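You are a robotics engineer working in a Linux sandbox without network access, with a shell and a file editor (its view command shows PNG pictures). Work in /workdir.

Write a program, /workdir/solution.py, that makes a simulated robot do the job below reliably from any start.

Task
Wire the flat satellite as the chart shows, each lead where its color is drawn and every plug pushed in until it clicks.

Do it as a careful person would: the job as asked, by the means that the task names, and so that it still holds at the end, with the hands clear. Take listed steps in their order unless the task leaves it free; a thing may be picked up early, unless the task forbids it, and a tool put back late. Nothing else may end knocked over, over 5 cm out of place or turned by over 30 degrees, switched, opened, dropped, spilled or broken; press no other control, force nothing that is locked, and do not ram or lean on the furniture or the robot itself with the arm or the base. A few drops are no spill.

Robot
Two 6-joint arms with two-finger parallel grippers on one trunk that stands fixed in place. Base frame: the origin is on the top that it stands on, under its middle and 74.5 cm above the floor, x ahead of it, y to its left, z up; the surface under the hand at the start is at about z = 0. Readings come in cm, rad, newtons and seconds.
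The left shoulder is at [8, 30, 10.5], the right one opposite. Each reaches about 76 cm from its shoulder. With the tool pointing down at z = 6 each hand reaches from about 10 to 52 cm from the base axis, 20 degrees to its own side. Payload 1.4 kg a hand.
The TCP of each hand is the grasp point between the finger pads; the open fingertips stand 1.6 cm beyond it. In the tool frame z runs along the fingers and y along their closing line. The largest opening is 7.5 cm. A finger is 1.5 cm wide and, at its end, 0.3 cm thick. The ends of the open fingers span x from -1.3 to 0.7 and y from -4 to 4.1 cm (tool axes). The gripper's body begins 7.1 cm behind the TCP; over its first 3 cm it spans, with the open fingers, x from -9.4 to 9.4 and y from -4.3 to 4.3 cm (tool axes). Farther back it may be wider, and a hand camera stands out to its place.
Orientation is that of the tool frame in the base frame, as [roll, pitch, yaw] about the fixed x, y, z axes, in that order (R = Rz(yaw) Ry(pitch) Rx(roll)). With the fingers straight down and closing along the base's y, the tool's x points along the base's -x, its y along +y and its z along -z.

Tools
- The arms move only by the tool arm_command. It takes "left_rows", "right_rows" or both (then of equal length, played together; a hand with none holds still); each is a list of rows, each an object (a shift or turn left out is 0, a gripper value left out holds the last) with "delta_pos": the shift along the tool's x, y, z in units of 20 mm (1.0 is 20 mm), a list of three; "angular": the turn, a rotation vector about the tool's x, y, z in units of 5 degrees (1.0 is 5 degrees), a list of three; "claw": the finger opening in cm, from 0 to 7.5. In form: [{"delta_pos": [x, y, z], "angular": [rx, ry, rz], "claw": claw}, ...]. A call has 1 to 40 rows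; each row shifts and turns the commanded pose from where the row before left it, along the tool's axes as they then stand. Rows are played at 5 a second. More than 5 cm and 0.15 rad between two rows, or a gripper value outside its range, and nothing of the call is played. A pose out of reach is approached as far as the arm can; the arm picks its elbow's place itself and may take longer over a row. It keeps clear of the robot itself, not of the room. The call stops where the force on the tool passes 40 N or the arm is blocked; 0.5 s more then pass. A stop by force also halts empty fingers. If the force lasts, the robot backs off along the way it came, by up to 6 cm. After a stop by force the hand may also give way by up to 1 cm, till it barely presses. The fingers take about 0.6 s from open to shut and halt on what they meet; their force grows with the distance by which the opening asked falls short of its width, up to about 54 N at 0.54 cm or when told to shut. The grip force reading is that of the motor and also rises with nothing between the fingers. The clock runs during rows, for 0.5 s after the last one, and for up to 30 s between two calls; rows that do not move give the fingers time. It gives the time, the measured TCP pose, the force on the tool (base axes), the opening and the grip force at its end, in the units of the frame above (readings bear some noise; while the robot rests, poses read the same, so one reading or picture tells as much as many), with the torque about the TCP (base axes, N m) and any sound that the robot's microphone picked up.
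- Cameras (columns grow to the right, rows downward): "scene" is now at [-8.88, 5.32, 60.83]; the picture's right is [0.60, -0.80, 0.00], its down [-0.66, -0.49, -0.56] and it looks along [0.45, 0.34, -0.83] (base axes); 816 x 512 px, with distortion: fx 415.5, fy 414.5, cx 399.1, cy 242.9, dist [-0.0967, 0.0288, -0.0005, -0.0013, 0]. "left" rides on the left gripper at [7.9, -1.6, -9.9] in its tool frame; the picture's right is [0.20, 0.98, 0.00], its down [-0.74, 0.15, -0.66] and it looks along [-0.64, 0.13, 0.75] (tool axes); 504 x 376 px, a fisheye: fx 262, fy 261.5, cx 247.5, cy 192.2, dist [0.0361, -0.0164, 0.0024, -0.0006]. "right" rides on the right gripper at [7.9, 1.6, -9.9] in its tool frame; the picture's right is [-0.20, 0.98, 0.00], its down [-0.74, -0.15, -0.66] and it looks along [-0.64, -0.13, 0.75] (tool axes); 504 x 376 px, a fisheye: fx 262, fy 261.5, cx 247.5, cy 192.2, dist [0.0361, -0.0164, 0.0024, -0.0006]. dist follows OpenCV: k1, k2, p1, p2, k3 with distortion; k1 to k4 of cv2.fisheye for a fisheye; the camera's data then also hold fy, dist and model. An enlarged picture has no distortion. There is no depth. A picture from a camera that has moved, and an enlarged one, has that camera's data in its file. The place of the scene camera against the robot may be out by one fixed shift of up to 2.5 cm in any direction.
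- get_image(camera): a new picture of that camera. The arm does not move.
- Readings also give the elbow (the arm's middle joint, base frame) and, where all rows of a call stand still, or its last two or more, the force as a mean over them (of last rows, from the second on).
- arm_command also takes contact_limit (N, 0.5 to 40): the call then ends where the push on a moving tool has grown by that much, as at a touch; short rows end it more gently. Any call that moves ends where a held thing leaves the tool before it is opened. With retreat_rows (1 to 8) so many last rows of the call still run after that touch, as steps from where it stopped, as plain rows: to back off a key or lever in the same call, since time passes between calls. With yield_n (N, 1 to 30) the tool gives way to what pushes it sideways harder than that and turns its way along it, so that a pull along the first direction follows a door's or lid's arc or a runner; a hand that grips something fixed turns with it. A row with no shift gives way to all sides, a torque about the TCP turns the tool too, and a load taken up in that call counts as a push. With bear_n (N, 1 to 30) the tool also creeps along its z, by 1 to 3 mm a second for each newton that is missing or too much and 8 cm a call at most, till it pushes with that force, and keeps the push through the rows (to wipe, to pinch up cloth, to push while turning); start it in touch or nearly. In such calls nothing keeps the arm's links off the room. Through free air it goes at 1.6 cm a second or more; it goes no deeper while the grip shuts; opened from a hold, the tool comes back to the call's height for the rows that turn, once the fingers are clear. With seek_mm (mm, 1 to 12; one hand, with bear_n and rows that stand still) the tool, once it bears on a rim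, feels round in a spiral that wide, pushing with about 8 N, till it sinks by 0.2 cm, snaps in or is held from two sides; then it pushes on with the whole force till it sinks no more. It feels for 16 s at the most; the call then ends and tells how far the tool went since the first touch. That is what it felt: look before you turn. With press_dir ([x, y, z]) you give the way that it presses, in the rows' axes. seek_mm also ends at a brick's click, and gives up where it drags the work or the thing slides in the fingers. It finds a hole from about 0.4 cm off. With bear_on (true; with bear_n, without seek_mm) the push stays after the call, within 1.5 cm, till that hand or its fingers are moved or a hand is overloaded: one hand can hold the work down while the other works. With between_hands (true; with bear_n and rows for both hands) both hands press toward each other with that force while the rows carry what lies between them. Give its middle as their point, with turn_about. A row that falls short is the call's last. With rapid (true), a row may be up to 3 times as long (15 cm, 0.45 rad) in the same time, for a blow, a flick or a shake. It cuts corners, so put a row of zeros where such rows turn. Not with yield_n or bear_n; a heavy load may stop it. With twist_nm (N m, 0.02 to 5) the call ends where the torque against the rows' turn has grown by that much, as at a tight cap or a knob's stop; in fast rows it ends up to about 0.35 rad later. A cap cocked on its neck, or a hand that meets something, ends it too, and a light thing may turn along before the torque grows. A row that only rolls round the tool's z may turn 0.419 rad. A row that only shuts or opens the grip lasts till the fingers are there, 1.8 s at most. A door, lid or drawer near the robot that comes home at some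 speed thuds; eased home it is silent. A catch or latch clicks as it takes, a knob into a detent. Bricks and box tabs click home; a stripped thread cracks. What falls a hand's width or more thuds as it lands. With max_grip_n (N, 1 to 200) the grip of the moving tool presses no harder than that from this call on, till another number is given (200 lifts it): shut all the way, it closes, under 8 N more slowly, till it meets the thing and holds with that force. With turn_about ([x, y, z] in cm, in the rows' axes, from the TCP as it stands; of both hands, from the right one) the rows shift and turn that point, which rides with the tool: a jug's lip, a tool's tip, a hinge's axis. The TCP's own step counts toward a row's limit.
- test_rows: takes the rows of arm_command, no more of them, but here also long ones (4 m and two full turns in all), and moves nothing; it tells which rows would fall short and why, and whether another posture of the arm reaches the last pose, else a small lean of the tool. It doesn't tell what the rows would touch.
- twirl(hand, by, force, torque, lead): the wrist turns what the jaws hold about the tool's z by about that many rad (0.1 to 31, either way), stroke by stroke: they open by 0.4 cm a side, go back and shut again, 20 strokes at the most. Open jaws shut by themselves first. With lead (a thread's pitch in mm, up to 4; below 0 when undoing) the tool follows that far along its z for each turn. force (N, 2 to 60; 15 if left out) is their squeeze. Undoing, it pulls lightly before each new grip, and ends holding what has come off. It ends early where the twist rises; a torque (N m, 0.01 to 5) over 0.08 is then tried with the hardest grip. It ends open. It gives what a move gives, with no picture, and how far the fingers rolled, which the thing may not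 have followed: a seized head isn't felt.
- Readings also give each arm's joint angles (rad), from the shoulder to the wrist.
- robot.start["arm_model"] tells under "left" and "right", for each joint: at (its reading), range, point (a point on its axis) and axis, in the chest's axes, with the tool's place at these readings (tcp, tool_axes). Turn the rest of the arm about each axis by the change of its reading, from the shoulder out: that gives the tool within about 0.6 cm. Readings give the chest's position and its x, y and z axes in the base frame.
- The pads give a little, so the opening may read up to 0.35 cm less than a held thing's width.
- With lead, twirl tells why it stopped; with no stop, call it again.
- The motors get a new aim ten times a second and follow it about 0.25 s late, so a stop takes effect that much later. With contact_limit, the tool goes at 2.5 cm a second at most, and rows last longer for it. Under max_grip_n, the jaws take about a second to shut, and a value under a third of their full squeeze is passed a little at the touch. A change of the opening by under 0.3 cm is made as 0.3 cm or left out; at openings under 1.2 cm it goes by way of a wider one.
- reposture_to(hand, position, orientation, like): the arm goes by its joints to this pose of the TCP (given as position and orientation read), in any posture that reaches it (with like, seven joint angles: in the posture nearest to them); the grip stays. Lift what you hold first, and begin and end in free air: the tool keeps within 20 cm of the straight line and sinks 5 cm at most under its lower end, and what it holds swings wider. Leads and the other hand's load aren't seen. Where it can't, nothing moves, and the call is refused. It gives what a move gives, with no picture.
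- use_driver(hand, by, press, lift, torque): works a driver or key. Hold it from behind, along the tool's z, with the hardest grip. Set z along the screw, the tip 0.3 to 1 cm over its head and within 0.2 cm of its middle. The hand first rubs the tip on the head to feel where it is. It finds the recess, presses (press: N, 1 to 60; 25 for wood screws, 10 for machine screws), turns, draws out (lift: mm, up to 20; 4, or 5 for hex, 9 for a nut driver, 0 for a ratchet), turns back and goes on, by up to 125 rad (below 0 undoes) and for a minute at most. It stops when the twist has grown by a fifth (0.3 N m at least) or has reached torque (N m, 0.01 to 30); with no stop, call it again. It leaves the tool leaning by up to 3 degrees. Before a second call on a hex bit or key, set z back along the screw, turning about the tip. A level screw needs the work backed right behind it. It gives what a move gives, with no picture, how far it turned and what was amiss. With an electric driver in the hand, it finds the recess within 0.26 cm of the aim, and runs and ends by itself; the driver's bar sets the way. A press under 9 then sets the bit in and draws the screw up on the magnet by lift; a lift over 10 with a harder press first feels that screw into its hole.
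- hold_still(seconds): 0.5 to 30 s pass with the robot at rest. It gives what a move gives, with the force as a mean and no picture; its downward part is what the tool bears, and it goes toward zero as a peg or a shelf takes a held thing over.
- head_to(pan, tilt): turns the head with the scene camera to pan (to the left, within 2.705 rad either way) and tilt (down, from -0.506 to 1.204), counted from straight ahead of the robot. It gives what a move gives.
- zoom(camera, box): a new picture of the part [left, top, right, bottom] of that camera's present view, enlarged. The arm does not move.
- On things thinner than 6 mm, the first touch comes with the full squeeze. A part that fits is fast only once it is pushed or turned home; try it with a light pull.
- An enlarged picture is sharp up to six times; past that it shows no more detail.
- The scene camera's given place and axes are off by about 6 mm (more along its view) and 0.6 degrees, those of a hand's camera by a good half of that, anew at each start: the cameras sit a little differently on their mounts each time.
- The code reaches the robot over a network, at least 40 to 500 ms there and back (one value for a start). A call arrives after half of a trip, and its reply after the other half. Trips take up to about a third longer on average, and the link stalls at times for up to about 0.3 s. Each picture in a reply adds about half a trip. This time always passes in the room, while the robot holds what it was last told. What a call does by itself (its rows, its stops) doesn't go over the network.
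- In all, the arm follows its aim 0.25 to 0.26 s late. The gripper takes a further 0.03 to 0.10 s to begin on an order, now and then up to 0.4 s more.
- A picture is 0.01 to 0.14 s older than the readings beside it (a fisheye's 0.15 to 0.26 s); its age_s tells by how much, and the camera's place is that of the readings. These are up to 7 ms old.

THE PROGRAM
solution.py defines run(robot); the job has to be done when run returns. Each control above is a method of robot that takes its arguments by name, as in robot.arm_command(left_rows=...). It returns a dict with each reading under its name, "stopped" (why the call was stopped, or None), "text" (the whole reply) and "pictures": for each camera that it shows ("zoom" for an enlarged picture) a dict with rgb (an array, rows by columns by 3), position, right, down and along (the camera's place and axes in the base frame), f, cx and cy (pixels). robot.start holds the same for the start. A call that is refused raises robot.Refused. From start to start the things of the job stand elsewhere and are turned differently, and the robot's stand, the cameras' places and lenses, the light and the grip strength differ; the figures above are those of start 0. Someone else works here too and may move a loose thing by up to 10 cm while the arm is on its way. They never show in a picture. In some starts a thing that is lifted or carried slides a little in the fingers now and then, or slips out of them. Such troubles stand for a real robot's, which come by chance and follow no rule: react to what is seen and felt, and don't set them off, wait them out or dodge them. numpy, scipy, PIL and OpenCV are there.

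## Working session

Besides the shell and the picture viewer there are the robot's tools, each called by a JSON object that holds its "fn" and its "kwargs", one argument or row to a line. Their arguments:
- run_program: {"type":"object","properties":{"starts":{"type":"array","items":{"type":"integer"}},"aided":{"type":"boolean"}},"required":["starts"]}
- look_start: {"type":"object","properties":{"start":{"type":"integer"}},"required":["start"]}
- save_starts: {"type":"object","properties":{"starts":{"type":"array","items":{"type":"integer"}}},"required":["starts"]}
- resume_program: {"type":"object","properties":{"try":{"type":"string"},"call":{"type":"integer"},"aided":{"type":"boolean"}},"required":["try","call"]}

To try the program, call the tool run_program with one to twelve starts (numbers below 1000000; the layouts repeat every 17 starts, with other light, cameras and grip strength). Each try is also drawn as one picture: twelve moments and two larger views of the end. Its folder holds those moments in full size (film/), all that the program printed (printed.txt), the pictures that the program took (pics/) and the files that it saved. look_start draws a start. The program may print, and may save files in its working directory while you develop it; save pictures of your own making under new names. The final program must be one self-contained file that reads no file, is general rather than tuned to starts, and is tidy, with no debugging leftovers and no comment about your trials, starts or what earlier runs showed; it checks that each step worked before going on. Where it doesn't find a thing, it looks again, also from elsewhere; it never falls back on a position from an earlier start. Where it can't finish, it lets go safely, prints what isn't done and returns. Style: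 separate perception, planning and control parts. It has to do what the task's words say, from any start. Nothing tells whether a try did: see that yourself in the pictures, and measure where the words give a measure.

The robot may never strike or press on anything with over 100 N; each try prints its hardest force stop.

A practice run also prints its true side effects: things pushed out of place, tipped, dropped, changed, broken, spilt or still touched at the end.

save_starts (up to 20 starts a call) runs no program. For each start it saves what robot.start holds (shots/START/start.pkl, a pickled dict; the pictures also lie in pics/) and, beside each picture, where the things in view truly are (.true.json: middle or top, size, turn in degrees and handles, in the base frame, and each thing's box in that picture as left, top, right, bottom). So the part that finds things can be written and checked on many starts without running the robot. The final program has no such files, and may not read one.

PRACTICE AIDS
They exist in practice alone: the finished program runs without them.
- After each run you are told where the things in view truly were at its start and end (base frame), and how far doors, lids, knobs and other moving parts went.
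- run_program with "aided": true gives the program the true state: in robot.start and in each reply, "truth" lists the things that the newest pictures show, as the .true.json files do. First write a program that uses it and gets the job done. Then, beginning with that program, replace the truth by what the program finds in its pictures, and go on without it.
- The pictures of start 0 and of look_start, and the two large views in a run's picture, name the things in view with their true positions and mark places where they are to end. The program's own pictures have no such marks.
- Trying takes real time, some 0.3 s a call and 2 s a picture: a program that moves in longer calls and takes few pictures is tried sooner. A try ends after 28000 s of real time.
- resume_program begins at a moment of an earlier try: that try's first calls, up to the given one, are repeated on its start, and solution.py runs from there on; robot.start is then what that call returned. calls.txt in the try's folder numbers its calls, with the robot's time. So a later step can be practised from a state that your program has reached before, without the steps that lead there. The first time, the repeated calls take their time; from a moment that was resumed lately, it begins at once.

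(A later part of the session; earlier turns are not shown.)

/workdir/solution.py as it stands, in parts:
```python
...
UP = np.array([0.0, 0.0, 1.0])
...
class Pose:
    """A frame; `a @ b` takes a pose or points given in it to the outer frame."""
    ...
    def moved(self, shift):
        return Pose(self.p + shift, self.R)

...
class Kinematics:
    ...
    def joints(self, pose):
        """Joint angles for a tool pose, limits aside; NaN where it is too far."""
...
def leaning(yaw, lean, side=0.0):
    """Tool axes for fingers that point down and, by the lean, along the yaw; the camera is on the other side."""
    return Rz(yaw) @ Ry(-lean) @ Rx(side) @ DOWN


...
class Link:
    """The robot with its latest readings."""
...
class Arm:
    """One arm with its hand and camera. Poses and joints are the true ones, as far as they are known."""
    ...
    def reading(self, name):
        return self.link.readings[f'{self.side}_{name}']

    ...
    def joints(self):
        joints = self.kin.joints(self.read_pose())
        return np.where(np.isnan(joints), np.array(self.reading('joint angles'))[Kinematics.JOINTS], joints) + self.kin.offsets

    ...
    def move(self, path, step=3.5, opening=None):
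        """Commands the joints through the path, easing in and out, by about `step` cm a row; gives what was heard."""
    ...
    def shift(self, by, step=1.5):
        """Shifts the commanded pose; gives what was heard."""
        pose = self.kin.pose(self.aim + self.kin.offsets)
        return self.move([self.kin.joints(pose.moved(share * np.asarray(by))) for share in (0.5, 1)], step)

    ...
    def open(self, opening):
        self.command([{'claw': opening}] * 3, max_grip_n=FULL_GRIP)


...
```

```bash
cd /workdir; ls runs | tail -20; ls runs/017_start1 | head -40; cat dev/ck.py dev/load.py; grep -v "tip err\| aim \|^.* aim\|offsets" runs/017_start1/printed.txt | cut -c1-220 | head -220
```

```text
014_start7
015_start1
015_start11
015_start4
015_start7
016_start1
016_start10
016_start4
016_start8
017_start0
017_start1
017_start10
017_start11
017_start2
017_start4
017_start7
017_start8
018_start0
018_start1
018_start2
calls.txt
ck105.pkl
ck14.pkl
ck147.pkl
ck202.pkl
ck243.pkl
ck342.pkl
ck413.pkl
ck442.pkl
ck462.pkl
ck501.pkl
ck53.pkl
ck542.pkl
ck578.pkl
ck594.pkl
film
film.png
moves.pkl
pics
printed.txt
solution.py
from load import *
def _unpack(o, link=None):
    if isinstance(o, tuple) and o and isinstance(o[0], str) and o[0] == '@link': return link
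    if isinstance(o, tuple) and o and isinstance(o[0], str) and o[0] == '@obj':
        x = object.__new__(getattr(sol,o[1])); x.__dict__.update(_unpack(o[2], link)); return x
    if isinstance(o, dict): return {k: _unpack(v, link) for k, v in o.items()}
    if isinstance(o, (list, tuple)): return type(o)(_unpack(v, link) for v in o)
    return o
def ck(run, call):
    state, calls, old = pickle.load(open(glob.glob(f'/workdir/runs/{run}')[0]+f'/ck{call}.pkl','rb'))
    link=object.__new__(Link); link.readings=old
    return _unpack(state, link)
def pic(run, name):
    f=f'/workdir/runs/{run}/pics/{name}'; d=json.load(open(f+'.json')); d['rgb']=cv2.imread(f+'.png')[...,::-1].copy(); return d
import glob,types,sys,pickle,json,time,numpy as np,cv2
np.set_printoptions(precision=2,suppress=True,linewidth=200)
def source(): return ''.join(open(f).read() for f in sorted(glob.glob('/workdir/src/[a-y]_*.py')))
open('/tmp/sol.py','w').write(source()); sys.path.insert(0,'/tmp'); sys.path.insert(0,'/workdir')
import sol
from sol import *
def shot(s): return pickle.load(open(f'/workdir/shots/{s}/start.pkl','rb'))
def things(s,cam='scene'): return json.load(open(f'/workdir/shots/{s}/pics/000_{cam}.true.json'))['things']
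0s #0 mount left [-0.1  -0.3  -0.04] 0.9991739719034799
0s #0 mount right [ 0.28  0.39 -0.44] 0.9800218410008747
7s #5 board 0.8595097064971924 10 [34.47 19.42  5.1 ]
10s #8 chart ({'red': ['POWER BAT', 'BATTERY OUT'], 'orange': ['POWER A', 'COMPUTER POWER'], 'yellow': ['POWER B', 'RADIO POWER'], 'green': ['COMPUTER SUN', 'SENSOR OUT'], 'blue': ['RADIO LINK', 'COMPUTER LINK']}, np.flo
15s #10 sight 83 [-0.82  0.19 -0.37] [ 0.7   4.5  -5.01]
17s #12 sight 92 [ 0.45 -0.05  0.24] [-0.06  0.12  0.04]
20s #14 sight 99 [ 0.23 -0.08  0.2 ] [-0.24 -0.06  0.03]
20s #14 ========= yellow ['POWER B', 'RADIO POWER'] real 30
23s #16 hand sees yellow [28.72 64.81  0.59] yaw -49 s0.19 TRUE [26.7, 65.2, 0.8] yaw -189 tilt 90; [-5.74 52.7   0.71] yaw -92 s0.16 TRUE [26.7, 65.2, 0.8] yaw -189 tilt 90; [-5.87 59.56  0.59] yaw -26 s0.13 TRUE [26.7,
23s #16 grasp left (True, -0.2, 0, 0) [28.72 64.81  0.59]
28s #18 hand sees yellow [28.98 69.09  0.69] yaw 170 s0.61 TRUE [27.3, 69.4, 0.8] yaw -189 tilt 90; [28.34 64.98  0.7 ] yaw 171 s0.60 TRUE [26.7, 65.2, 0.8] yaw -189 tilt 90; 
34s #20 hand sees yellow [28.32 65.21  0.53] yaw 171 s0.62 TRUE [26.7, 65.2, 0.8] yaw -189 tilt 90; [28.95 69.36  0.64] yaw 172 s0.62 TRUE [27.3, 69.4, 0.8] yaw -189 tilt 90; 
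35s #22 refine [28.05 65.16  0.81] d [-0.27 -0.05  0.28] yaw 172 rise 6 [0.98 0.12 0.93]  TRUE [26.7, 65.2, 0.8] yaw -189 tilt 90
39s #25 down err [ 0.09 -0.14  0.19] held [0.89 0.13 1.2 ] th 84 F [6.0, 4.6, 4.9]
47s #29 held [ 0.87 -0.    1.14] th 84.2 [0.94 0.54 0.75] w 1.36 at [32.58 40.49  6.91] tilt 58 TRUE [30.6, 40.6, 7.1] yaw -87 tilt 54
61s #39 held [ 0.23 -0.07  1.83] th 24.0 [1.   0.55 1.  ] w 1.35 at [32.46 39.14  7.73] tilt 6 TRUE [30.6, 39.1, 7.9] yaw -78 tilt 6
66s #41 sight 50 [0.09 0.02 0.04] [ 0.02  0.12 -0.02]
66s #42 held [0.24 0.04 1.66] th 23.2 [1.   0.45 1.  ] w 1.35 at [46.76 24.93  8.73] tilt 1 TRUE [44.7, 25.2, 8.7] yaw -167 tilt 1
68s #44 sight 46 [ 0.09  0.05 -0.01] [0.09 0.13 0.09]
68s #45 held [0.28 0.05 1.71] th 23.4 [1.   0.43 1.  ] w 1.35 at [46.95 24.66  7.07] tilt 0 TRUE [44.8, 24.9, 7.1] yaw -168 tilt 0
72s #46 before push  TRUE [45.0, 25.0, 6.3] yaw -168 tilt 0
73s #47  push [ 0.02  0.04 -0.26] F [2.0, 1.5, 5.5] 
75s #48  push [ 0.05  0.02 -0.52] F [3.0, 0.2, 9.3] 
76s #49  push [ 0.06  0.03 -0.6 ] F [2.3, -0.3, 13.2] 
78s #50  push [ 0.06  0.   -0.97] F [-2.8, 1.6, 11.3] snap
The yellow plug clicked into POWER B.
83s #53 ========= yellow ['RADIO POWER'] real 159
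85s #55 hand sees yellow [36.61 41.42  0.82] yaw 161 s0.47 TRUE [35.0, 41.5, 1.2] yaw -221 tilt 70; 
85s #55 grasp left (True, -0.2, 0, 0) [36.61 41.42  0.82]
88s #57 hand sees yellow [36.67 41.39  0.98] yaw 156 s0.55 TRUE [35.0, 41.5, 1.2] yaw -221 tilt 70; 
89s #59 refine [36.84 41.4   1.22] d [0.17 0.01 0.23] yaw 154 rise -20 [0.96 0.26 0.96]  TRUE [35.0, 41.5, 1.2] yaw -221 tilt 70
94s #62 down err [-0.19  0.02  0.28] held [0.46 0.05 1.56] th 58 F [2.1, 0.3, 2.4]
102s #66 held [0.83 0.03 1.99] th 60.3 [0.95 0.39 1.  ] w 1.33 at [32.6  39.8   6.98] tilt 43 TRUE [30.8, 39.8, 7.2] yaw -111 tilt 43
118s #78 held [0.3  0.01 2.32] th 35.2 [0.83 0.59 1.  ] w 1.35 at [32.34 39.23  7.85] tilt 17 TRUE [30.5, 39.2, 8.1] yaw -121 tilt 17
132s #89 held [ 0.11 -0.04  2.33] th 28.7 [0.95 0.57 1.  ] w 1.35 at [32.39 39.16  7.78] tilt 11 TRUE [30.5, 39.2, 8.0] yaw -123 tilt 10
137s #91 sight 40 [ 0.13 -0.07  0.12] [-0.04  0.02  0.05]
137s #92 held [0.08 0.06 2.28] th 28.6 [1.   0.36 0.95] w 1.35 at [46.9  15.24  8.59] tilt 1 TRUE [44.8, 15.6, 8.6] yaw -222 tilt 1
140s #94 sight 38 [ 0.13 -0.03  0.07] [ 0.06 -0.06  0.21]
140s #95 held [0.08 0.05 2.39] th 29.7 [1.   0.34 1.  ] w 1.35 at [47.06 14.86  7.23] tilt 1 TRUE [44.8, 15.2, 7.3] yaw -224 tilt 0
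146s #97 before push  TRUE [44.9, 15.3, 6.2] yaw -223 tilt 1
148s #98  push [ 0.1   0.   -0.34] F [2.2, 0.0, 3.6] 
149s #99  push [ 0.11 -0.01 -0.59] F [2.7, -0.7, 7.8] 
151s #100  push [ 0.13 -0.01 -0.67] F [1.3, 0.6, 10.8] 
152s #101  push [ 0.14 -0.01 -0.73] F [-1.1, 1.2, 12.7] 
154s #102  push [ 0.19 -0.04 -1.12] F [-3.2, 1.6, 12.3] snap
The yellow plug clicked into RADIO POWER.
159s #105 ========= blue ['RADIO LINK', 'COMPUTER LINK'] real 315
165s #109 head sees blue [ 41.85 -18.73   0.57] yaw -152 s0.63 TRUE [39.6, -18.3, 0.8] yaw -151 tilt 90; [ 39.76 -15.05   0.59] yaw -152 s0.63 TRUE [37.5, -14.6, 0.8] yaw -151 tilt 90; 
165s #109 grasp left (True, -0.2, 0, -0.35) [ 39.76 -15.05   0.59]
172s #111 hand sees blue [ 39.6  -15.48   0.51] yaw -152 s0.63 TRUE [37.5, -14.6, 0.8] yaw -151 tilt 90; [ 41.66 -19.2    0.53] yaw -152 s0.62 TRUE [39.6, -18.3, 0.8] yaw -151 tilt 90; 
173s #113 refine [ 39.46 -15.48   1.41] d [-0.14 -0.    0.89] yaw -153 rise 7 [1.   0.18 1.  ]  TRUE [37.5, -14.6, 0.8] yaw -151 tilt 90
177s #116 down err [ 0.15 -0.03  0.37] held [0.83 0.37 1.51] th 86 F [-2.4, 3.8, 2.5]
186s #120 held [0.83 0.07 1.79] th 82.5 [1.   0.52 1.  ] w 1.33 at [32.01 -1.14  6.65] tilt 54 TRUE [30.0, -0.6, 6.5] yaw -257 tilt 51
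201s #131 held [0.32 0.08 2.34] th 28.5 [1.   0.46 1.  ] w 1.35 at [32.08  0.35  8.3 ] tilt 11 TRUE [30.0, 0.8, 8.1] yaw -258 tilt 13
205s #133 sight 23 [0.26 0.22 0.06] [0.03 0.04 0.59]
205s #134 held [0.19 0.04 2.47] th 31.1 [0.96 0.33 1.  ] w 1.35 at [46.73  8.61  8.46] tilt 2 TRUE [44.4, 9.0, 8.4] yaw -179 tilt 2
208s #136 sight 20 [ 0.09 -0.14  0.14] [-0.08  0.08  0.17]
208s #137 held [0.2  0.02 2.48] th 30.9 [1.   0.33 1.  ] w 1.35 at [46.91  9.31  6.49] tilt 1 TRUE [44.7, 9.9, 6.4] yaw -177 tilt 1
212s #138 before push  TRUE [44.9, 9.7, 6.5] yaw -177 tilt 0
213s #139  push [ 0.11 -0.01 -0.15] F [0.8, 0.4, 1.7] 
215s #140  push [ 0.12  0.01 -0.36] F [0.6, -0.5, 7.6] 
217s #141  push [ 0.11 -0.03 -0.53] F [-0.6, 1.3, 7.9] 
218s #142  push [ 0.12 -0.03 -0.61] F [0.6, -0.7, 10.3] 
220s #143  push [ 0.12 -0.04 -0.68] F [-1.7, 0.4, 13.2] 
221s #144  push [ 0.19 -0.02 -1.07] F [-1.3, 0.5, 14.7] snap
The blue plug clicked into RADIO LINK.
226s #147 ========= blue ['COMPUTER LINK'] real 440
232s #151 head sees blue [47.08 -3.82  0.68] yaw -124 s0.65 TRUE [44.7, -3.4, 1.0] yaw -107 tilt 78; 
232s #151 grasp left (True, -0.2, 0.33, 0) [47.08 -3.82  0.68]
239s #153 hand sees blue [46.74 -4.36  1.11] yaw -121 s0.58 TRUE [44.7, -3.4, 1.0] yaw -107 tilt 78; 
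240s #155 refine [46.78 -4.38  1.22] d [ 0.04 -0.03  0.12] yaw -120 rise -4 [1.   0.27 1.  ]  TRUE [44.7, -3.4, 1.0] yaw -107 tilt 78
244s #158 down err [0.13 0.11 0.13] held [0.87 0.44 1.2 ] th 75 F [-2.9, 1.5, 1.3]
255s #162 held [1.21 0.09 1.17] th 72.2 [1.   0.36 1.  ] w 1.35 at [32.15 -1.11  6.49] tilt 55 TRUE [30.2, -0.3, 6.4] yaw -222 tilt 53
272s #174 held [0.78 0.07 1.5 ] th 33.7 [1.   0.45 1.  ] w 1.35 at [32.16  0.3   8.23] tilt 16 TRUE [30.2, 1.0, 8.1] yaw -216 tilt 18
288s #186 held [0.68 0.08 1.52] th 28.7 [1.   0.46 0.8 ] w 1.35 at [32.28  0.16  8.34] tilt 11 TRUE [30.3, 0.8, 8.2] yaw -216 tilt 12
292s #188 sight 75 [0.09 0.12 0.03] [ 0.02 -0.14  0.38]
292s #189 held [0.57 0.05 1.64] th 30.8 [1.   0.49 1.  ] w 1.35 at [35.35 18.5   8.02] tilt 3 TRUE [33.1, 18.8, 8.1] yaw -136 tilt 2
295s #191 sight 68 [ 0.04 -0.07  0.03] [ 0.05 -0.12  0.03]
295s #192 held [0.51 0.09 1.84] th 34.3 [1.   0.41 1.  ] w 1.35 at [35.53 18.95  6.59] tilt 4 TRUE [33.2, 19.4, 6.7] yaw -135 tilt 0
298s #193 before push  TRUE [33.1, 19.5, 6.4] yaw -135 tilt 4
300s #194  push [ 0.08  0.05 -0.32] F [0.0, 0.4, 4.1] 
301s #195  push [ 0.11  0.03 -0.59] F [0.0, 0.7, 9.7] 
303s #196  push [ 0.15  0.03 -0.68] F [-3.1, 1.0, 14.4] 
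304s #197  push [ 0.16  0.04 -0.77] F [-6.3, 1.8, 19.4] 
306s #198  push [ 0.15  0.07 -1.03] F [-8.3, 2.5, 23.8] 
308s #199  push [ 0.43  0.02 -1.47] F [-8.8, 3.2, 25.3] snap
The blue plug clicked into COMPUTER LINK.
313s #202 ========= orange ['POWER A', 'COMPUTER POWER'] real 628
315s #204 hand sees orange [37.36 54.35  0.38] yaw 162 s0.52 TRUE [35.5, 54.6, 0.8] yaw -200 tilt 90; [38.78 40.43  0.72] yaw -149 s0.39 TRUE [37.2, 40.8, 0.8] yaw -148 tilt 90; 
315s #204 grasp left (True, -0.2, 0, 0) [37.36 54.35  0.38]
318s #206 hand sees orange [37.35 54.42  0.47] yaw 160 s0.62 TRUE [35.5, 54.6, 0.8] yaw -200 tilt 90; [38.89 40.7   0.69] yaw -151 s0.55 TRUE [37.2, 40.8, 0.8] yaw -148 tilt 90; 
320s #208 refine [37.27 54.45  0.45] d [-0.08  0.03 -0.03] yaw 160 rise 1 [0.98 0.3  0.97]  TRUE [35.5, 54.6, 0.8] yaw -200 tilt 90
325s #212 down err [0.11 0.   0.33] held [ 0.85 -0.05  1.42] th 80 F [4.3, 0.5, 6.0]
334s #216 held [ 0.98 -0.04  1.43] th 84.3 [1.   0.55 1.  ] w 1.33 at [32.41 40.24  6.94] tilt 62 TRUE [30.5, 40.4, 7.3] yaw -87 tilt 58
349s #227 held [ 0.26 -0.04  2.02] th 17.1 [1.   0.54 1.  ] w 1.35 at [32.23 38.94  7.89] tilt 1 TRUE [30.3, 39.0, 8.2] yaw -78 tilt 1
353s #229 sight 30 [-0.01  0.   -0.12] [-0.03  0.33 -0.27]
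353s #230 held [0.26 0.03 1.94] th 17.0 [1.   0.52 0.96] w 1.35 at [46.84 29.74  8.76] tilt 1 TRUE [44.8, 30.2, 8.9] yaw -167 tilt 1
356s #232 sight 28 [ 0.    0.05 -0.07] [ 0.11  0.37 -0.1 ]
356s #233 held [0.29 0.02 1.86] th 16.4 [1.   0.48 0.96] w 1.35 at [46.84 29.49  7.17] tilt 1 TRUE [44.8, 29.9, 7.2] yaw -168 tilt 1
362s #235 before push  TRUE [45.0, 30.1, 6.1] yaw -168 tilt 1
364s #236  push [ 0.02  0.01 -0.35] F [4.1, 0.5, 6.6] 
365s #237  push [ 0.03 -0.01 -0.51] F [2.8, 1.2, 9.8] 
367s #238  push [ 0.01 -0.01 -0.56] F [3.1, 0.3, 11.4] 
368s #239  push [ 0.02  0.   -0.62] F [2.4, -0.1, 14.2] 
370s #240  push [ 0.02  0.   -1.03] F [0.1, -0.5, 16.1] snap
The orange plug clicked into POWER A.
375s #243 ========= orange ['COMPUTER POWER'] real 783
377s #245 hand sees orange [42.47 39.33  0.42] yaw 174 s0.39 TRUE [40.0, 39.5, 1.2] yaw -93 tilt 69; 
377s #245 grasp left (True, -0.1, 0.17, -0.18) [42.47 39.33  0.42]
380s #247 hand sees orange [41.87 39.14  0.96] yaw 163 s0.50 TRUE [40.0, 39.5, 1.2] yaw -93 tilt 69; 
386s #249 hand sees orange [42.06 39.35  0.58] yaw 162 s0.55 TRUE [40.0, 39.5, 1.2] yaw -93 tilt 69; 
392s #251 hand sees orange [41.89 39.16  0.99] yaw 163 s0.52 TRUE [40.0, 39.5, 1.2] yaw -93 tilt 69; 
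398s #253 hand sees orange [42.07 39.31  0.63] yaw 162 s0.47 TRUE [40.0, 39.5, 1.2] yaw -93 tilt 69; 
400s #255 refine [42.15 39.11  1.  ] d [ 0.07 -0.2   0.36] yaw 162 rise -21 [1.   0.29 1.  ]  TRUE [40.0, 39.5, 1.2] yaw -93 tilt 69
404s #258 down err [-0.04  0.13  0.43] held [-0.2   0.08  1.24] th -89 F [-2.3, 4.5, 10.2]
407s #260 lay [39.5  48.13  2.34]
420s #266 hand sees orange [42.98 43.49  0.47] yaw 131 s0.47 TRUE [41.2, 43.9, 0.7] yaw -50 tilt 90; 
420s #266 grasp left (True, 0, 0, 0) [42.98 43.49  0.47]
424s #268 hand sees orange [43.25 43.48  0.27] yaw 129 s0.61 TRUE [41.2, 43.9, 0.7] yaw -50 tilt 90; 
425s #270 refine [43.15 43.59  0.51] d [-0.1   0.11  0.24] yaw 130 rise 3 [1.   0.24 1.  ]  TRUE [41.2, 43.9, 0.7] yaw -50 tilt 90
430s #273 down err [0.08 0.01 0.27] held [ 0.9  -0.07  1.06] th 93 F [0.8, -0.4, 6.3]
439s #277 held [ 1.1  -0.04  1.1 ] th 93.5 [0.94 0.59 0.88] w 1.35 at [32.39 40.18  6.91] tilt 59 TRUE [30.4, 40.4, 7.2] yaw 18 tilt 56
456s #289 held [ 0.31 -0.06  2.04] th 31.1 [0.93 0.61 1.  ] w 1.36 at [32.25 39.1   7.68] tilt 13 TRUE [30.4, 39.1, 8.0] yaw 12 tilt 13
461s #291 sight 64 [-0.01 -0.03 -0.02] [-0.06 -0.01 -0.16]
461s #292 held [0.46 0.01 1.75] th 30.1 [1.   0.62 0.86] w 1.36 at [34.98 24.24  8.33] tilt 1 TRUE [33.1, 24.7, 8.3] yaw -87 tilt 1
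464s #294 sight 56 [ 0.01 -0.01 -0.04] [ 0.02  0.01 -0.03]
464s #295 held [0.51 0.01 1.69] th 29.6 [1.   0.48 1.  ] w 1.36 at [35.21 23.92  6.89] tilt 1 TRUE [33.3, 24.3, 6.8] yaw -88 tilt 1
471s #298 before push  TRUE [33.6, 24.4, 6.1] yaw -88 tilt 2
473s #299  push [-0.07  0.02 -0.32] F [0.2, 1.4, 6.7] 
475s #300  push [-0.05 -0.01 -0.45] F [-1.2, 0.4, 14.1] 
476s #301  push [ 0.14 -0.   -0.49] F [-3.8, 2.1, 17.1] 
478s #302  push [ 0.28 -0.06 -0.78] F [-6.5, 2.5, 20.3] 
480s #303  push [ 0.34 -0.06 -0.84] F [-9.4, 1.3, 25.1] 
481s #304  push [ 0.49 -0.12 -0.86] F [-12.4, 3.3, 29.5] 
483s #305  push [ 0.52 -0.07 -1.01] F [-15.1, 2.3, 35.1] 
483s #305 missed  TRUE [33.8, 24.4, 5.3] yaw -88 tilt 12
485s #307 sight 57 [-0.   -0.01 -0.01] [-0.01 -0.07 -0.06]
485s #308 held [0.55 0.02 1.51] th 35.1 [1.   0.47 1.  ] w 1.36 at [34.92 24.15  6.92] tilt 6 TRUE [33.1, 24.6, 6.8] yaw -88 tilt 8
489s #310 sight 50 [ 0.02 -0.   -0.  ] [-0.    0.   -0.02]
489s #311 held [0.54 0.03 1.82] th 52.1 [0.71 0.65 0.75] w 1.36 at [35.53 24.12  6.02] tilt 17 TRUE [33.5, 24.5, 6.2] yaw -88 tilt 2
493s #312 before push  TRUE [33.3, 24.4, 6.4] yaw -87 tilt 15
495s #313  push [ 0.29 -0.12 -0.01] F [-2.4, 1.1, 4.6] 
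497s #314  push [ 0.61 -0.2  -0.07] F [-4.4, 1.7, 10.0] 
497s #314 missed  TRUE [33.7, 24.3, 5.9] yaw -87 tilt 12
499s #316 sight 40 [0.01 0.02 0.12] [-0.04 -0.02  0.29]
499s #317 held [0.57 0.05 1.6 ] th 43.4 [0.97 0.73 1.  ] w 1.36 at [34.81 24.02  6.96] tilt 8 TRUE [32.8, 24.4, 6.9] yaw -87 tilt 8
502s #319 sight 44 [ 0.05 -0.    0.01] [0.03 0.   0.13]
502s #320 held [0.59 0.03 1.59] th 43.8 [1.   0.39 1.  ] w 1.36 at [35.5  24.18  6.55] tilt 1 TRUE [33.5, 24.6, 6.6] yaw -88 tilt 0
506s #321 before push  TRUE [33.4, 24.5, 6.2] yaw -88 tilt 0
507s #322  push [-0.05 -0.01 -0.32] F [-1.4, 2.0, 7.4] 
509s #323  push [ 0.15 -0.06 -0.57] F [-5.2, 2.8, 11.4] 
511s #324  push [ 0.43 -0.1  -0.83] F [-6.6, 3.1, 15.2] 
512s #325  push [ 0.65 -0.17 -0.94] F [-9.8, 3.5, 20.0] 
512s #325 missed  TRUE [33.8, 24.4, 5.3] yaw -88 tilt 11
514s #327 sight 47 [-0.   -0.02  0.02] [ 0.02 -0.01  0.14]
514s #328 held [0.68 0.03 1.42] th 52.6 [1.   0.49 1.  ] w 1.36 at [34.93 23.98  6.91] tilt 9 TRUE [33.0, 24.4, 6.9] yaw -89 tilt 9
518s #330 sight 36 [ 0.04 -0.01  0.05] [-0.03  0.04  0.31]
518s #331 held [0.7  0.03 1.41] th 51.0 [0.96 0.56 1.  ] w 1.36 at [35.34 23.94  6.47] tilt 2 TRUE [33.4, 24.3, 6.4] yaw -89 tilt 1
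521s #332 before push  TRUE [33.5, 24.5, 6.3] yaw -89 tilt 1
523s #333  push [ 0.05 -0.01 -0.19] F [-3.2, 1.1, 9.7] 
525s #334  push [ 0.74 -0.16 -0.35] F [-4.8, 2.1, 8.9] 
525s #334 missed  TRUE [33.9, 24.4, 5.7] yaw -88 tilt 12
With the orange lead: the orange plug did not click into COMPUTER POWER.
528s #336 lay [31.39 42.55  2.64]
539s #342 ========= orange ['COMPUTER POWER'] real 1142
540s #344 hand sees orange [37.65 39.25  0.41] yaw -179 s0.39 TRUE [35.8, 39.8, 0.8] yaw -178 tilt 90; 
540s #344 grasp left (True, 0, 0, 0) [37.65 39.25  0.41]
543s #346 hand sees orange [37.59 39.42  0.7 ] yaw -179 s0.58 TRUE [35.8, 39.8, 0.8] yaw -178 tilt 90; 
545s #348 refine [37.3  39.41  1.16] d [-0.29 -0.01  0.46] yaw -177 rise 8 [0.94 0.13 0.82]  TRUE [35.8, 39.8, 0.8] yaw -178 tilt 90
550s #352 down err [0.19 0.1  0.28] held [ 1.05 -0.09  0.96] th 98 F [4.5, 0.4, 9.3]
558s #356 held [ 0.95 -0.04  1.54] th 93.6 [0.92 0.57 0.62] w 1.35 at [32.33 40.83  6.49] tilt 59 TRUE [30.4, 41.1, 6.7] yaw -96 tilt 54
574s #367 held [ 0.19 -0.03  2.36] th 38.3 [0.89 0.61 1.  ] w 1.35 at [32.15 39.18  7.88] tilt 20 TRUE [30.3, 39.3, 8.1] yaw -98 tilt 21
587s #377 held [-0.2  -0.01  2.63] th 30.9 [0.87 0.59 1.  ] w 1.33 at [32.16 39.14  7.65] tilt 13 TRUE [30.3, 39.3, 7.9] yaw -97 tilt 13
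591s #379 sight 59 [-0.   -0.01 -0.04] [-0.04 -0.06 -0.16]
591s #380 held [-0.06  0.    2.36] th 29.4 [1.   0.62 1.  ] w 1.33 at [34.89 24.09  8.21] tilt 1 TRUE [33.1, 24.5, 8.1] yaw -185 tilt 1
594s #382 sight 56 [ 0.    0.03 -0.03] [ 0.07 -0.05  0.05]
594s #383 held [-0.04  0.03  2.33] th 29.3 [1.   0.53 1.  ] w 1.33 at [35.14 23.91  6.89] tilt 0 TRUE [33.4, 24.3, 6.8] yaw -187 tilt 2
597s #384 before push  TRUE [33.7, 24.6, 6.1] yaw -186 tilt 2
599s #385  push [-0.07  0.01 -0.27] F [0.0, 0.7, 6.7] 
601s #386  push [ 0.18  0.01 -0.35] F [-0.6, 1.0, 11.6] 
602s #387  push [ 0.66 -0.03 -0.38] F [-3.1, 1.2, 13.6] 
602s #387 missed  TRUE [33.9, 24.5, 5.4] yaw -186 tilt 15
604s #389 sight 56 [-0.03 -0.   -0.04] [-0.05  0.01 -0.08]
604s #390 held [0.01 0.04 2.34] th 37.9 [1.   0.45 1.  ] w 1.32 at [35.03 24.18  7.  ] tilt 9 TRUE [33.2, 24.6, 7.0] yaw -187 tilt 10
608s #392 sight 45 [ 0.03 -0.03 -0.01] [ 0.02 -0.03  0.09]
608s #393 held [ 0.   -0.01  2.46] th 39.2 [0.94 0.43 0.92] w 1.32 at [35.45 24.03  6.39] tilt 2 TRUE [33.5, 24.4, 6.4] yaw -188 tilt 1
611s #394 before push  TRUE [33.4, 24.5, 6.2] yaw -187 tilt 1
613s #395  push [ 0.26 -0.01 -0.26] F [-1.4, 0.5, 5.6] 
615s #396  push [ 1.01 -0.07 -0.32] F [0.1, 0.7, 7.5] 
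615s #396 missed  TRUE [34.0, 24.5, 5.6] yaw -187 tilt 17
616s #398 sight 47 [0.01 0.   0.02] [-0.11 -0.02  0.05]
616s #399 held [0.21 0.03 2.27] th 61.4 [1.   0.61 0.86] w 1.32 at [34.85 24.16  6.98] tilt 23 TRUE [32.9, 24.5, 7.0] yaw -187 tilt 20
622s #401 sight 11 [ 0.   -0.04  0.12] [-0.15 -0.09  0.36]
622s #402 held [0.32 0.02 2.29] th 66.7 [0.92 0.41 1.  ] w 1.32 at [35.25 24.1   6.51] tilt 6 TRUE [33.3, 24.5, 6.5] yaw -189 tilt 3
625s #403 before push  TRUE [33.4, 24.5, 6.2] yaw -189 tilt 9
627s #404  push [ 0.4  -0.1  -0.09] F [-1.1, 1.8, 3.5] 
628s #405  push [ 0.84 -0.29 -0.22] F [-0.5, 0.8, 3.7] 
628s #405 missed  TRUE [34.1, 24.3, 5.9] yaw -188 tilt 11
630s #407 sight 0
With the orange lead: the lids are not plain to see.
632s #408 lay [31.49 42.62  2.68]
642s #413 ========= orange ['COMPUTER POWER'] real 1366
644s #415 hand sees orange [35.03 39.48  0.64] yaw -165 s0.43 TRUE [33.5, 40.0, 0.8] yaw 22 tilt 88; 
644s #415 grasp left (True, -0.2, 0, 0) [35.03 39.48  0.64]
647s #417 hand sees orange [35.17 39.67  0.75] yaw -165 s0.61 TRUE [33.5, 40.0, 0.8] yaw 22 tilt 88; 
648s #419 refine [35.2  39.86  0.25] d [ 0.03  0.18 -0.5 ] yaw -167 rise -3 [0.91 0.38 0.96]  TRUE [33.5, 40.0, 0.8] yaw 22 tilt 88
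653s #422 down err [0.3  0.08 1.11] held [ 0.97 -0.01  2.17] th 77 F [6.5, 2.2, 16.4]
660s #426 held [ 1.06 -0.08  1.24] th 20.6 [0.5  0.19 0.14] w 1.36 at [32.32 39.79  7.8 ] tilt 1 TRUE [30.6, 39.5, 7.7] yaw -236 tilt 77
673s #436 held [ 0.94 -0.12  1.2 ] th 18.4 [0.43 0.22 0.12] w 1.35 at [32.13 39.01  7.92] tilt 1 TRUE [30.4, 38.7, 7.8] yaw -241 tilt 81
With the orange lead: the plug is not plain to see in the fingers.
675s #437 lay [31.33 42.65  3.79]
684s #442 ========= orange ['COMPUTER POWER'] real 1451
686s #444 hand sees orange [35.01 39.89  0.63] yaw -147 s0.34 TRUE [33.4, 40.5, 0.8] yaw 32 tilt 90; 
686s #444 grasp left (True, -0.2, 0, 0) [35.01 39.89  0.63]
689s #446 hand sees orange [35.05 40.08  0.77] yaw -147 s0.49 TRUE [33.4, 40.5, 0.8] yaw 32 tilt 90; 
690s #448 refine [35.02 40.1   0.76] d [-0.03  0.02 -0.01] yaw -147 rise 6 [0.98 0.33 1.  ]  TRUE [33.4, 40.5, 0.8] yaw 32 tilt 90
693s #450 down err [0.14 0.05 0.15] held [0.94 0.03 1.16] th 85 F [1.5, 0.4, 3.9]
701s #454 held [1.33 0.01 1.02] th 102.1 [0.97 0.8  1.  ] w 1.33 at [32.28 40.    7.08] tilt 76 TRUE [30.4, 40.2, 7.4] yaw -236 tilt 74
   #460 ['stopped in row 6 (left hand): the held thing left the tool; the commanded pose is now the measured one']
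With the orange lead: the left arm stopped: stopped in row 6 (left hand): the held thing left the tool; the commanded pose is now the measured one.
```

```bash
cd /workdir; sed -n 296,306p runs/017_start1/calls.txt | cut -c1-600; grep -v "tip err\| aim \|^.* aim\|offsets" runs/017_start1/printed.txt | cut -c1-260 | sed -n 221,330p
```

```text
296 466.6 s arm_command
297 469.0 s arm_command
298 471.4 s arm_command
299 473.2 s arm_command
300 474.8 s arm_command
301 476.4 s arm_command
302 478.0 s arm_command
303 479.6 s arm_command
304 481.2 s arm_command
305 482.9 s arm_command
306 485.4 s arm_command
714s #462 ========= green ['COMPUTER SUN', 'SENSOR OUT'] real 1511
719s #464 hand sees green [25.32 -3.43  0.3 ] yaw 145 s0.48 TRUE [23.3, -2.6, 0.8] yaw -215 tilt 90; [22.86 -6.92  0.39] yaw 144 s0.44 TRUE [20.9, -6.1, 0.8] yaw -215 tilt 90; 
719s #464 grasp left (True, -0.1, 0, 0) [25.32 -3.43  0.3 ]
722s #466 hand sees green [25.46 -3.19  0.34] yaw 145 s0.60 TRUE [23.3, -2.6, 0.8] yaw -215 tilt 90; [23.   -6.82  0.32] yaw 146 s0.57 TRUE [20.9, -6.1, 0.8] yaw -215 tilt 90; 
723s #468 refine [25.36 -3.07  0.64] d [-0.1   0.12  0.3 ] yaw 145 rise -0 [1.   0.13 0.91]  TRUE [23.3, -2.6, 0.8] yaw -215 tilt 90
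728s #471 down err [ 0.11 -0.05  0.45] held [0.93 0.   1.43] th 85 F [2.8, -5.2, 8.4]
735s #475 held [1.21 0.13 1.14] th 88.8 [1.   0.52 1.  ] w 1.35 at [32.32 -0.86  6.77] tilt 62 TRUE [30.2, -0.4, 6.7] yaw 86 tilt 59
751s #486 held [0.6  0.14 1.63] th 27.7 [1.   0.42 0.8 ] w 1.35 at [32.27  0.34  8.39] tilt 10 TRUE [30.3, 0.8, 8.2] yaw 80 tilt 12
755s #488 sight 41 [0.14 0.02 0.11] [-0.28 -0.24  0.25]
755s #489 held [0.6  0.06 1.86] th 29.0 [1.   0.29 1.  ] w 1.35 at [35.17  5.21  7.79] tilt 2 TRUE [33.0, 5.6, 7.7] yaw -212 tilt 3
758s #491 sight 37 [-0.01 -0.11  0.12] [-0.3  -0.25 -0.11]
758s #492 held [0.58 0.05 1.8 ] th 29.0 [1.   0.27 1.  ] w 1.35 at [35.37  5.63  6.83] tilt 0 TRUE [33.4, 6.1, 6.7] yaw -211 tilt 1
761s #493 before push  TRUE [33.5, 6.0, 6.4] yaw -210 tilt 1
763s #494  push [ 0.03 -0.   -0.17] F [0.2, -0.8, 4.9] 
765s #495  push [ 0.02 -0.01 -0.44] F [-1.2, 0.4, 8.9] 
766s #496  push [ 0.03 -0.02 -0.57] F [-0.9, 0.4, 12.4] 
768s #497  push [ 0.04 -0.03 -0.66] F [-1.9, 2.2, 15.9] 
770s #498  push [ 0.06  0.01 -1.03] F [-2.9, 2.8, 17.2] snap
The green plug clicked into SENSOR OUT.
774s #501 ========= green ['COMPUTER SUN'] real 1635
777s #503 hand sees green [26.78 -4.86  0.43] yaw -175 s0.57 TRUE [24.7, -4.0, 0.8] yaw -173 tilt 90; 
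777s #503 grasp left (True, -0.2, 0, 0) [26.78 -4.86  0.43]
781s #505 hand sees green [26.79 -4.46  0.36] yaw -173 s0.59 TRUE [24.7, -4.0, 0.8] yaw -173 tilt 90; 
782s #507 refine [26.53 -4.51  1.14] d [-0.26 -0.05  0.78] yaw -172 rise 7 [0.98 0.14 0.98]  TRUE [24.7, -4.0, 0.8] yaw -173 tilt 90
785s #509 down err [ 0.22 -0.07  0.18] held [1.   0.11 1.16] th 86 F [0.2, 0.1, 1.2]
793s #513 held [1.18 0.07 1.35] th 82.3 [0.97 0.5  0.88] w 1.35 at [32.12 -1.14  6.48] tilt 54 TRUE [30.0, -0.6, 6.4] yaw -231 tilt 51
811s #526 held [0.66 0.07 1.89] th 28.4 [1.   0.44 1.  ] w 1.35 at [32.25  0.41  8.33] tilt 10 TRUE [30.3, 0.9, 8.2] yaw -216 tilt 12
816s #528 sight 55 [0.09 0.08 0.  ] [-0.04 -0.15  0.34]
816s #529 held [0.58 0.04 1.97] th 29.9 [0.95 0.31 1.  ] w 1.35 at [35.3  13.76  7.91] tilt 2 TRUE [33.1, 14.1, 8.0] yaw -138 tilt 2
819s #531 sight 48 [-0.   -0.07  0.03] [-0.02 -0.12  0.03]
819s #532 held [0.43 0.08 2.24] th 33.5 [1.   0.39 1.  ] w 1.35 at [35.66 14.15  6.38] tilt 4 TRUE [33.4, 14.6, 6.6] yaw -137 tilt 0
822s #533 before push  TRUE [33.1, 14.5, 6.6] yaw -136 tilt 4
824s #534  push [ 0.17  0.   -0.25] F [-0.1, 0.5, 1.8] 
826s #535  push [ 0.19  0.05 -0.56] F [-0.9, -0.3, 7.4] 
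827s #536  push [ 0.2   0.   -0.65] F [-1.9, 0.6, 12.0] 
829s #537  push [ 0.24  0.02 -0.72] F [-4.9, 2.5, 16.3] 
830s #538  push [ 0.25  0.03 -0.85] F [-6.8, 3.1, 20.8] 
832s #539  push [ 0.45  0.06 -1.47] F [-7.6, 3.7, 19.7] snap
The green plug clicked into COMPUTER SUN.
837s #542 ========= red ['POWER BAT', 'BATTERY OUT'] real 1753
839s #544 hand sees red [17.84 29.9   0.48] yaw -160 s0.45 TRUE [16.1, 30.2, 0.8] yaw -159 tilt 90; [16.39 33.91  0.32] yaw 21 s0.25 TRUE [14.6, 34.1, 0.8] yaw -159 tilt 90; 
839s #544 grasp left (True, -0.2, 0, 0) [17.84 29.9   0.48]
842s #546 hand sees red [16.24 33.78  0.52] yaw -158 s0.49 TRUE [14.6, 34.1, 0.8] yaw -159 tilt 90; [17.74 29.82  0.52] yaw -159 s0.47 TRUE [16.1, 30.2, 0.8] yaw -159 tilt 90; 
844s #548 refine [17.83 29.87  0.39] d [ 0.1   0.05 -0.13] yaw -159 rise 1 [0.98 0.23 1.  ]  TRUE [16.1, 30.2, 0.8] yaw -159 tilt 90
   #550 ["left hand out of reach, approached as far as the arm can: row 3 (row 3: the arm would meet the robot's body; short by 0.4 cm and 0.0 rad)"]
848s #551 down err [0.11 0.06 0.47] held [ 0.84 -0.01  1.58] th 79 F [0.8, 1.0, 2.5]
856s #555 held [ 1.11 -0.01  1.44] th 84.3 [0.97 0.53 0.88] w 1.35 at [32.69 40.21  8.24] tilt 63 TRUE [30.9, 40.3, 8.6] yaw -92 tilt 58
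871s #565 held [ 0.45 -0.06  1.99] th 19.8 [0.95 0.58 1.  ] w 1.35 at [32.62 39.12  8.95] tilt 2 TRUE [30.8, 39.2, 9.2] yaw -101 tilt 3
875s #567 sight 48 [-0.07  0.05 -0.19] [-0.06  0.15 -0.33]
875s #568 held [ 0.51 -0.01  1.79] th 19.0 [0.98 0.67 1.  ] w 1.35 at [35.38 33.43  9.05] tilt 0 TRUE [33.6, 33.8, 9.1] yaw -190 tilt 1
878s #570 sight 44 [-0.03  0.1  -0.13] [ 0.01  0.13 -0.16]
878s #571 held [0.55 0.03 1.69] th 18.3 [1.   0.43 1.  ] w 1.35 at [35.41 33.21  7.8 ] tilt 1 TRUE [33.7, 33.5, 7.8] yaw -192 tilt 1
881s #572 before push  TRUE [33.6, 33.6, 6.1] yaw -191 tilt 2
883s #573  push [-0.13  0.03 -0.27] F [0.3, 0.4, 7.4] 
885s #574  push [-0.12  0.01 -0.44] F [1.7, 1.7, 11.9] 
886s #575  push [-0.1   0.01 -0.86] F [-1.5, 0.7, 13.5] snap
The red plug clicked into BATTERY OUT.
891s #578 ========= red ['POWER BAT'] real 1862
893s #580 hand sees red [32.23 39.34  0.75] yaw 173 s0.30 TRUE [30.6, 39.6, 1.1] yaw -208 tilt 74; 
893s #580 grasp left (True, -0.2, 0.17, -0.18) [32.23 39.34  0.75]
896s #582 hand sees red [32.3  39.27  0.66] yaw 171 s0.60 TRUE [30.6, 39.6, 1.1] yaw -208 tilt 74; 
897s #584 refine [32.22 39.23  0.9 ] d [-0.09 -0.04  0.24] yaw 171 rise -8 [1.   0.21 1.  ]  TRUE [30.6, 39.6, 1.1] yaw -208 tilt 74
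901s #587 down err [-0.01  0.12  0.45] held [0.68 0.18 1.54] th 72 F [5.8, 2.9, 8.9]
   #588 ['stops so far: 1, the hardest at 40 N', 'stopped in row 1 (left hand): the force on the tool passed its limit at 40 N (the readings are from after the stop); the commanded pose is now the measured one']
With the red lead: the left arm stopped: stopped in row 1 (left hand): the force on the tool passed its limit at 40 N (the readings are from after the stop); the commanded pose is now the measured one.
   #589 ['stops so far: 1, the hardest at 40 N']
904s #589 lay [31.46 42.42  1.97]
   #590 ['stops so far: 1, the hardest at 40 N']
   #591 ['stops so far: 1, the hardest at 40 N']
   #592 ['stops so far: 1, the hardest at 40 N']
   #593 ['stops so far: 1, the hardest at 40 N']
   #594 ['stops so far: 1, the hardest at 40 N']
913s #594 ========= red ['POWER BAT'] real 1900



END seated 8 real 1900
```

```bash
cd /workdir; cat > exp_stiff.py <<'EOF'

import pickle
def note(*a): pass
def run(robot):
    link = Link(robot); arm = Arm(link, 'left'); data = []
    def log(tag):
        data.append((tag, arm.aim.copy(), arm.joints(), np.array(arm.reading('force')), np.array(arm.reading('moment')), arm.kin.__dict__ if not data else None))
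    arm.move([arm.joints() - [0, 0.2, 0, 0, 0, 0]], opening=0.0)
    for xy, yaw, lean, side in (((22, 52), 1.0, 0.5, 0), ((22, 52), 0.2, 0.5, 0), ((20, 48), 2.0, 0.4, 0), ((28, 60), 0.9, 0.2, 0.0)):
        pose = Pose([*xy, 2.2], leaning(yaw, lean, side))
        arm.move([arm.kin.joints(pose.moved(8 * UP))]); log('air')
        arm.move([arm.kin.joints(pose)]); log('air')
        for k in range(5):
            arm.shift(-0.7 * UP, step=0.4); log('press')
        arm.move([arm.kin.joints(pose.moved(8 * UP))]); log('air')
    k = data[0][5]
    pickle.dump(([d[:5] for d in data], link.readings['arm_model'], link.readings['chest position']), open('stiff.pkl', 'wb'))
    for d in data: print(d[0], np.degrees(d[1] - d[2]).round(1), d[3], d[4])
EOF
cat src/[a-d]_*.py exp_stiff.py > solution.py
```

```text
(no output)
```

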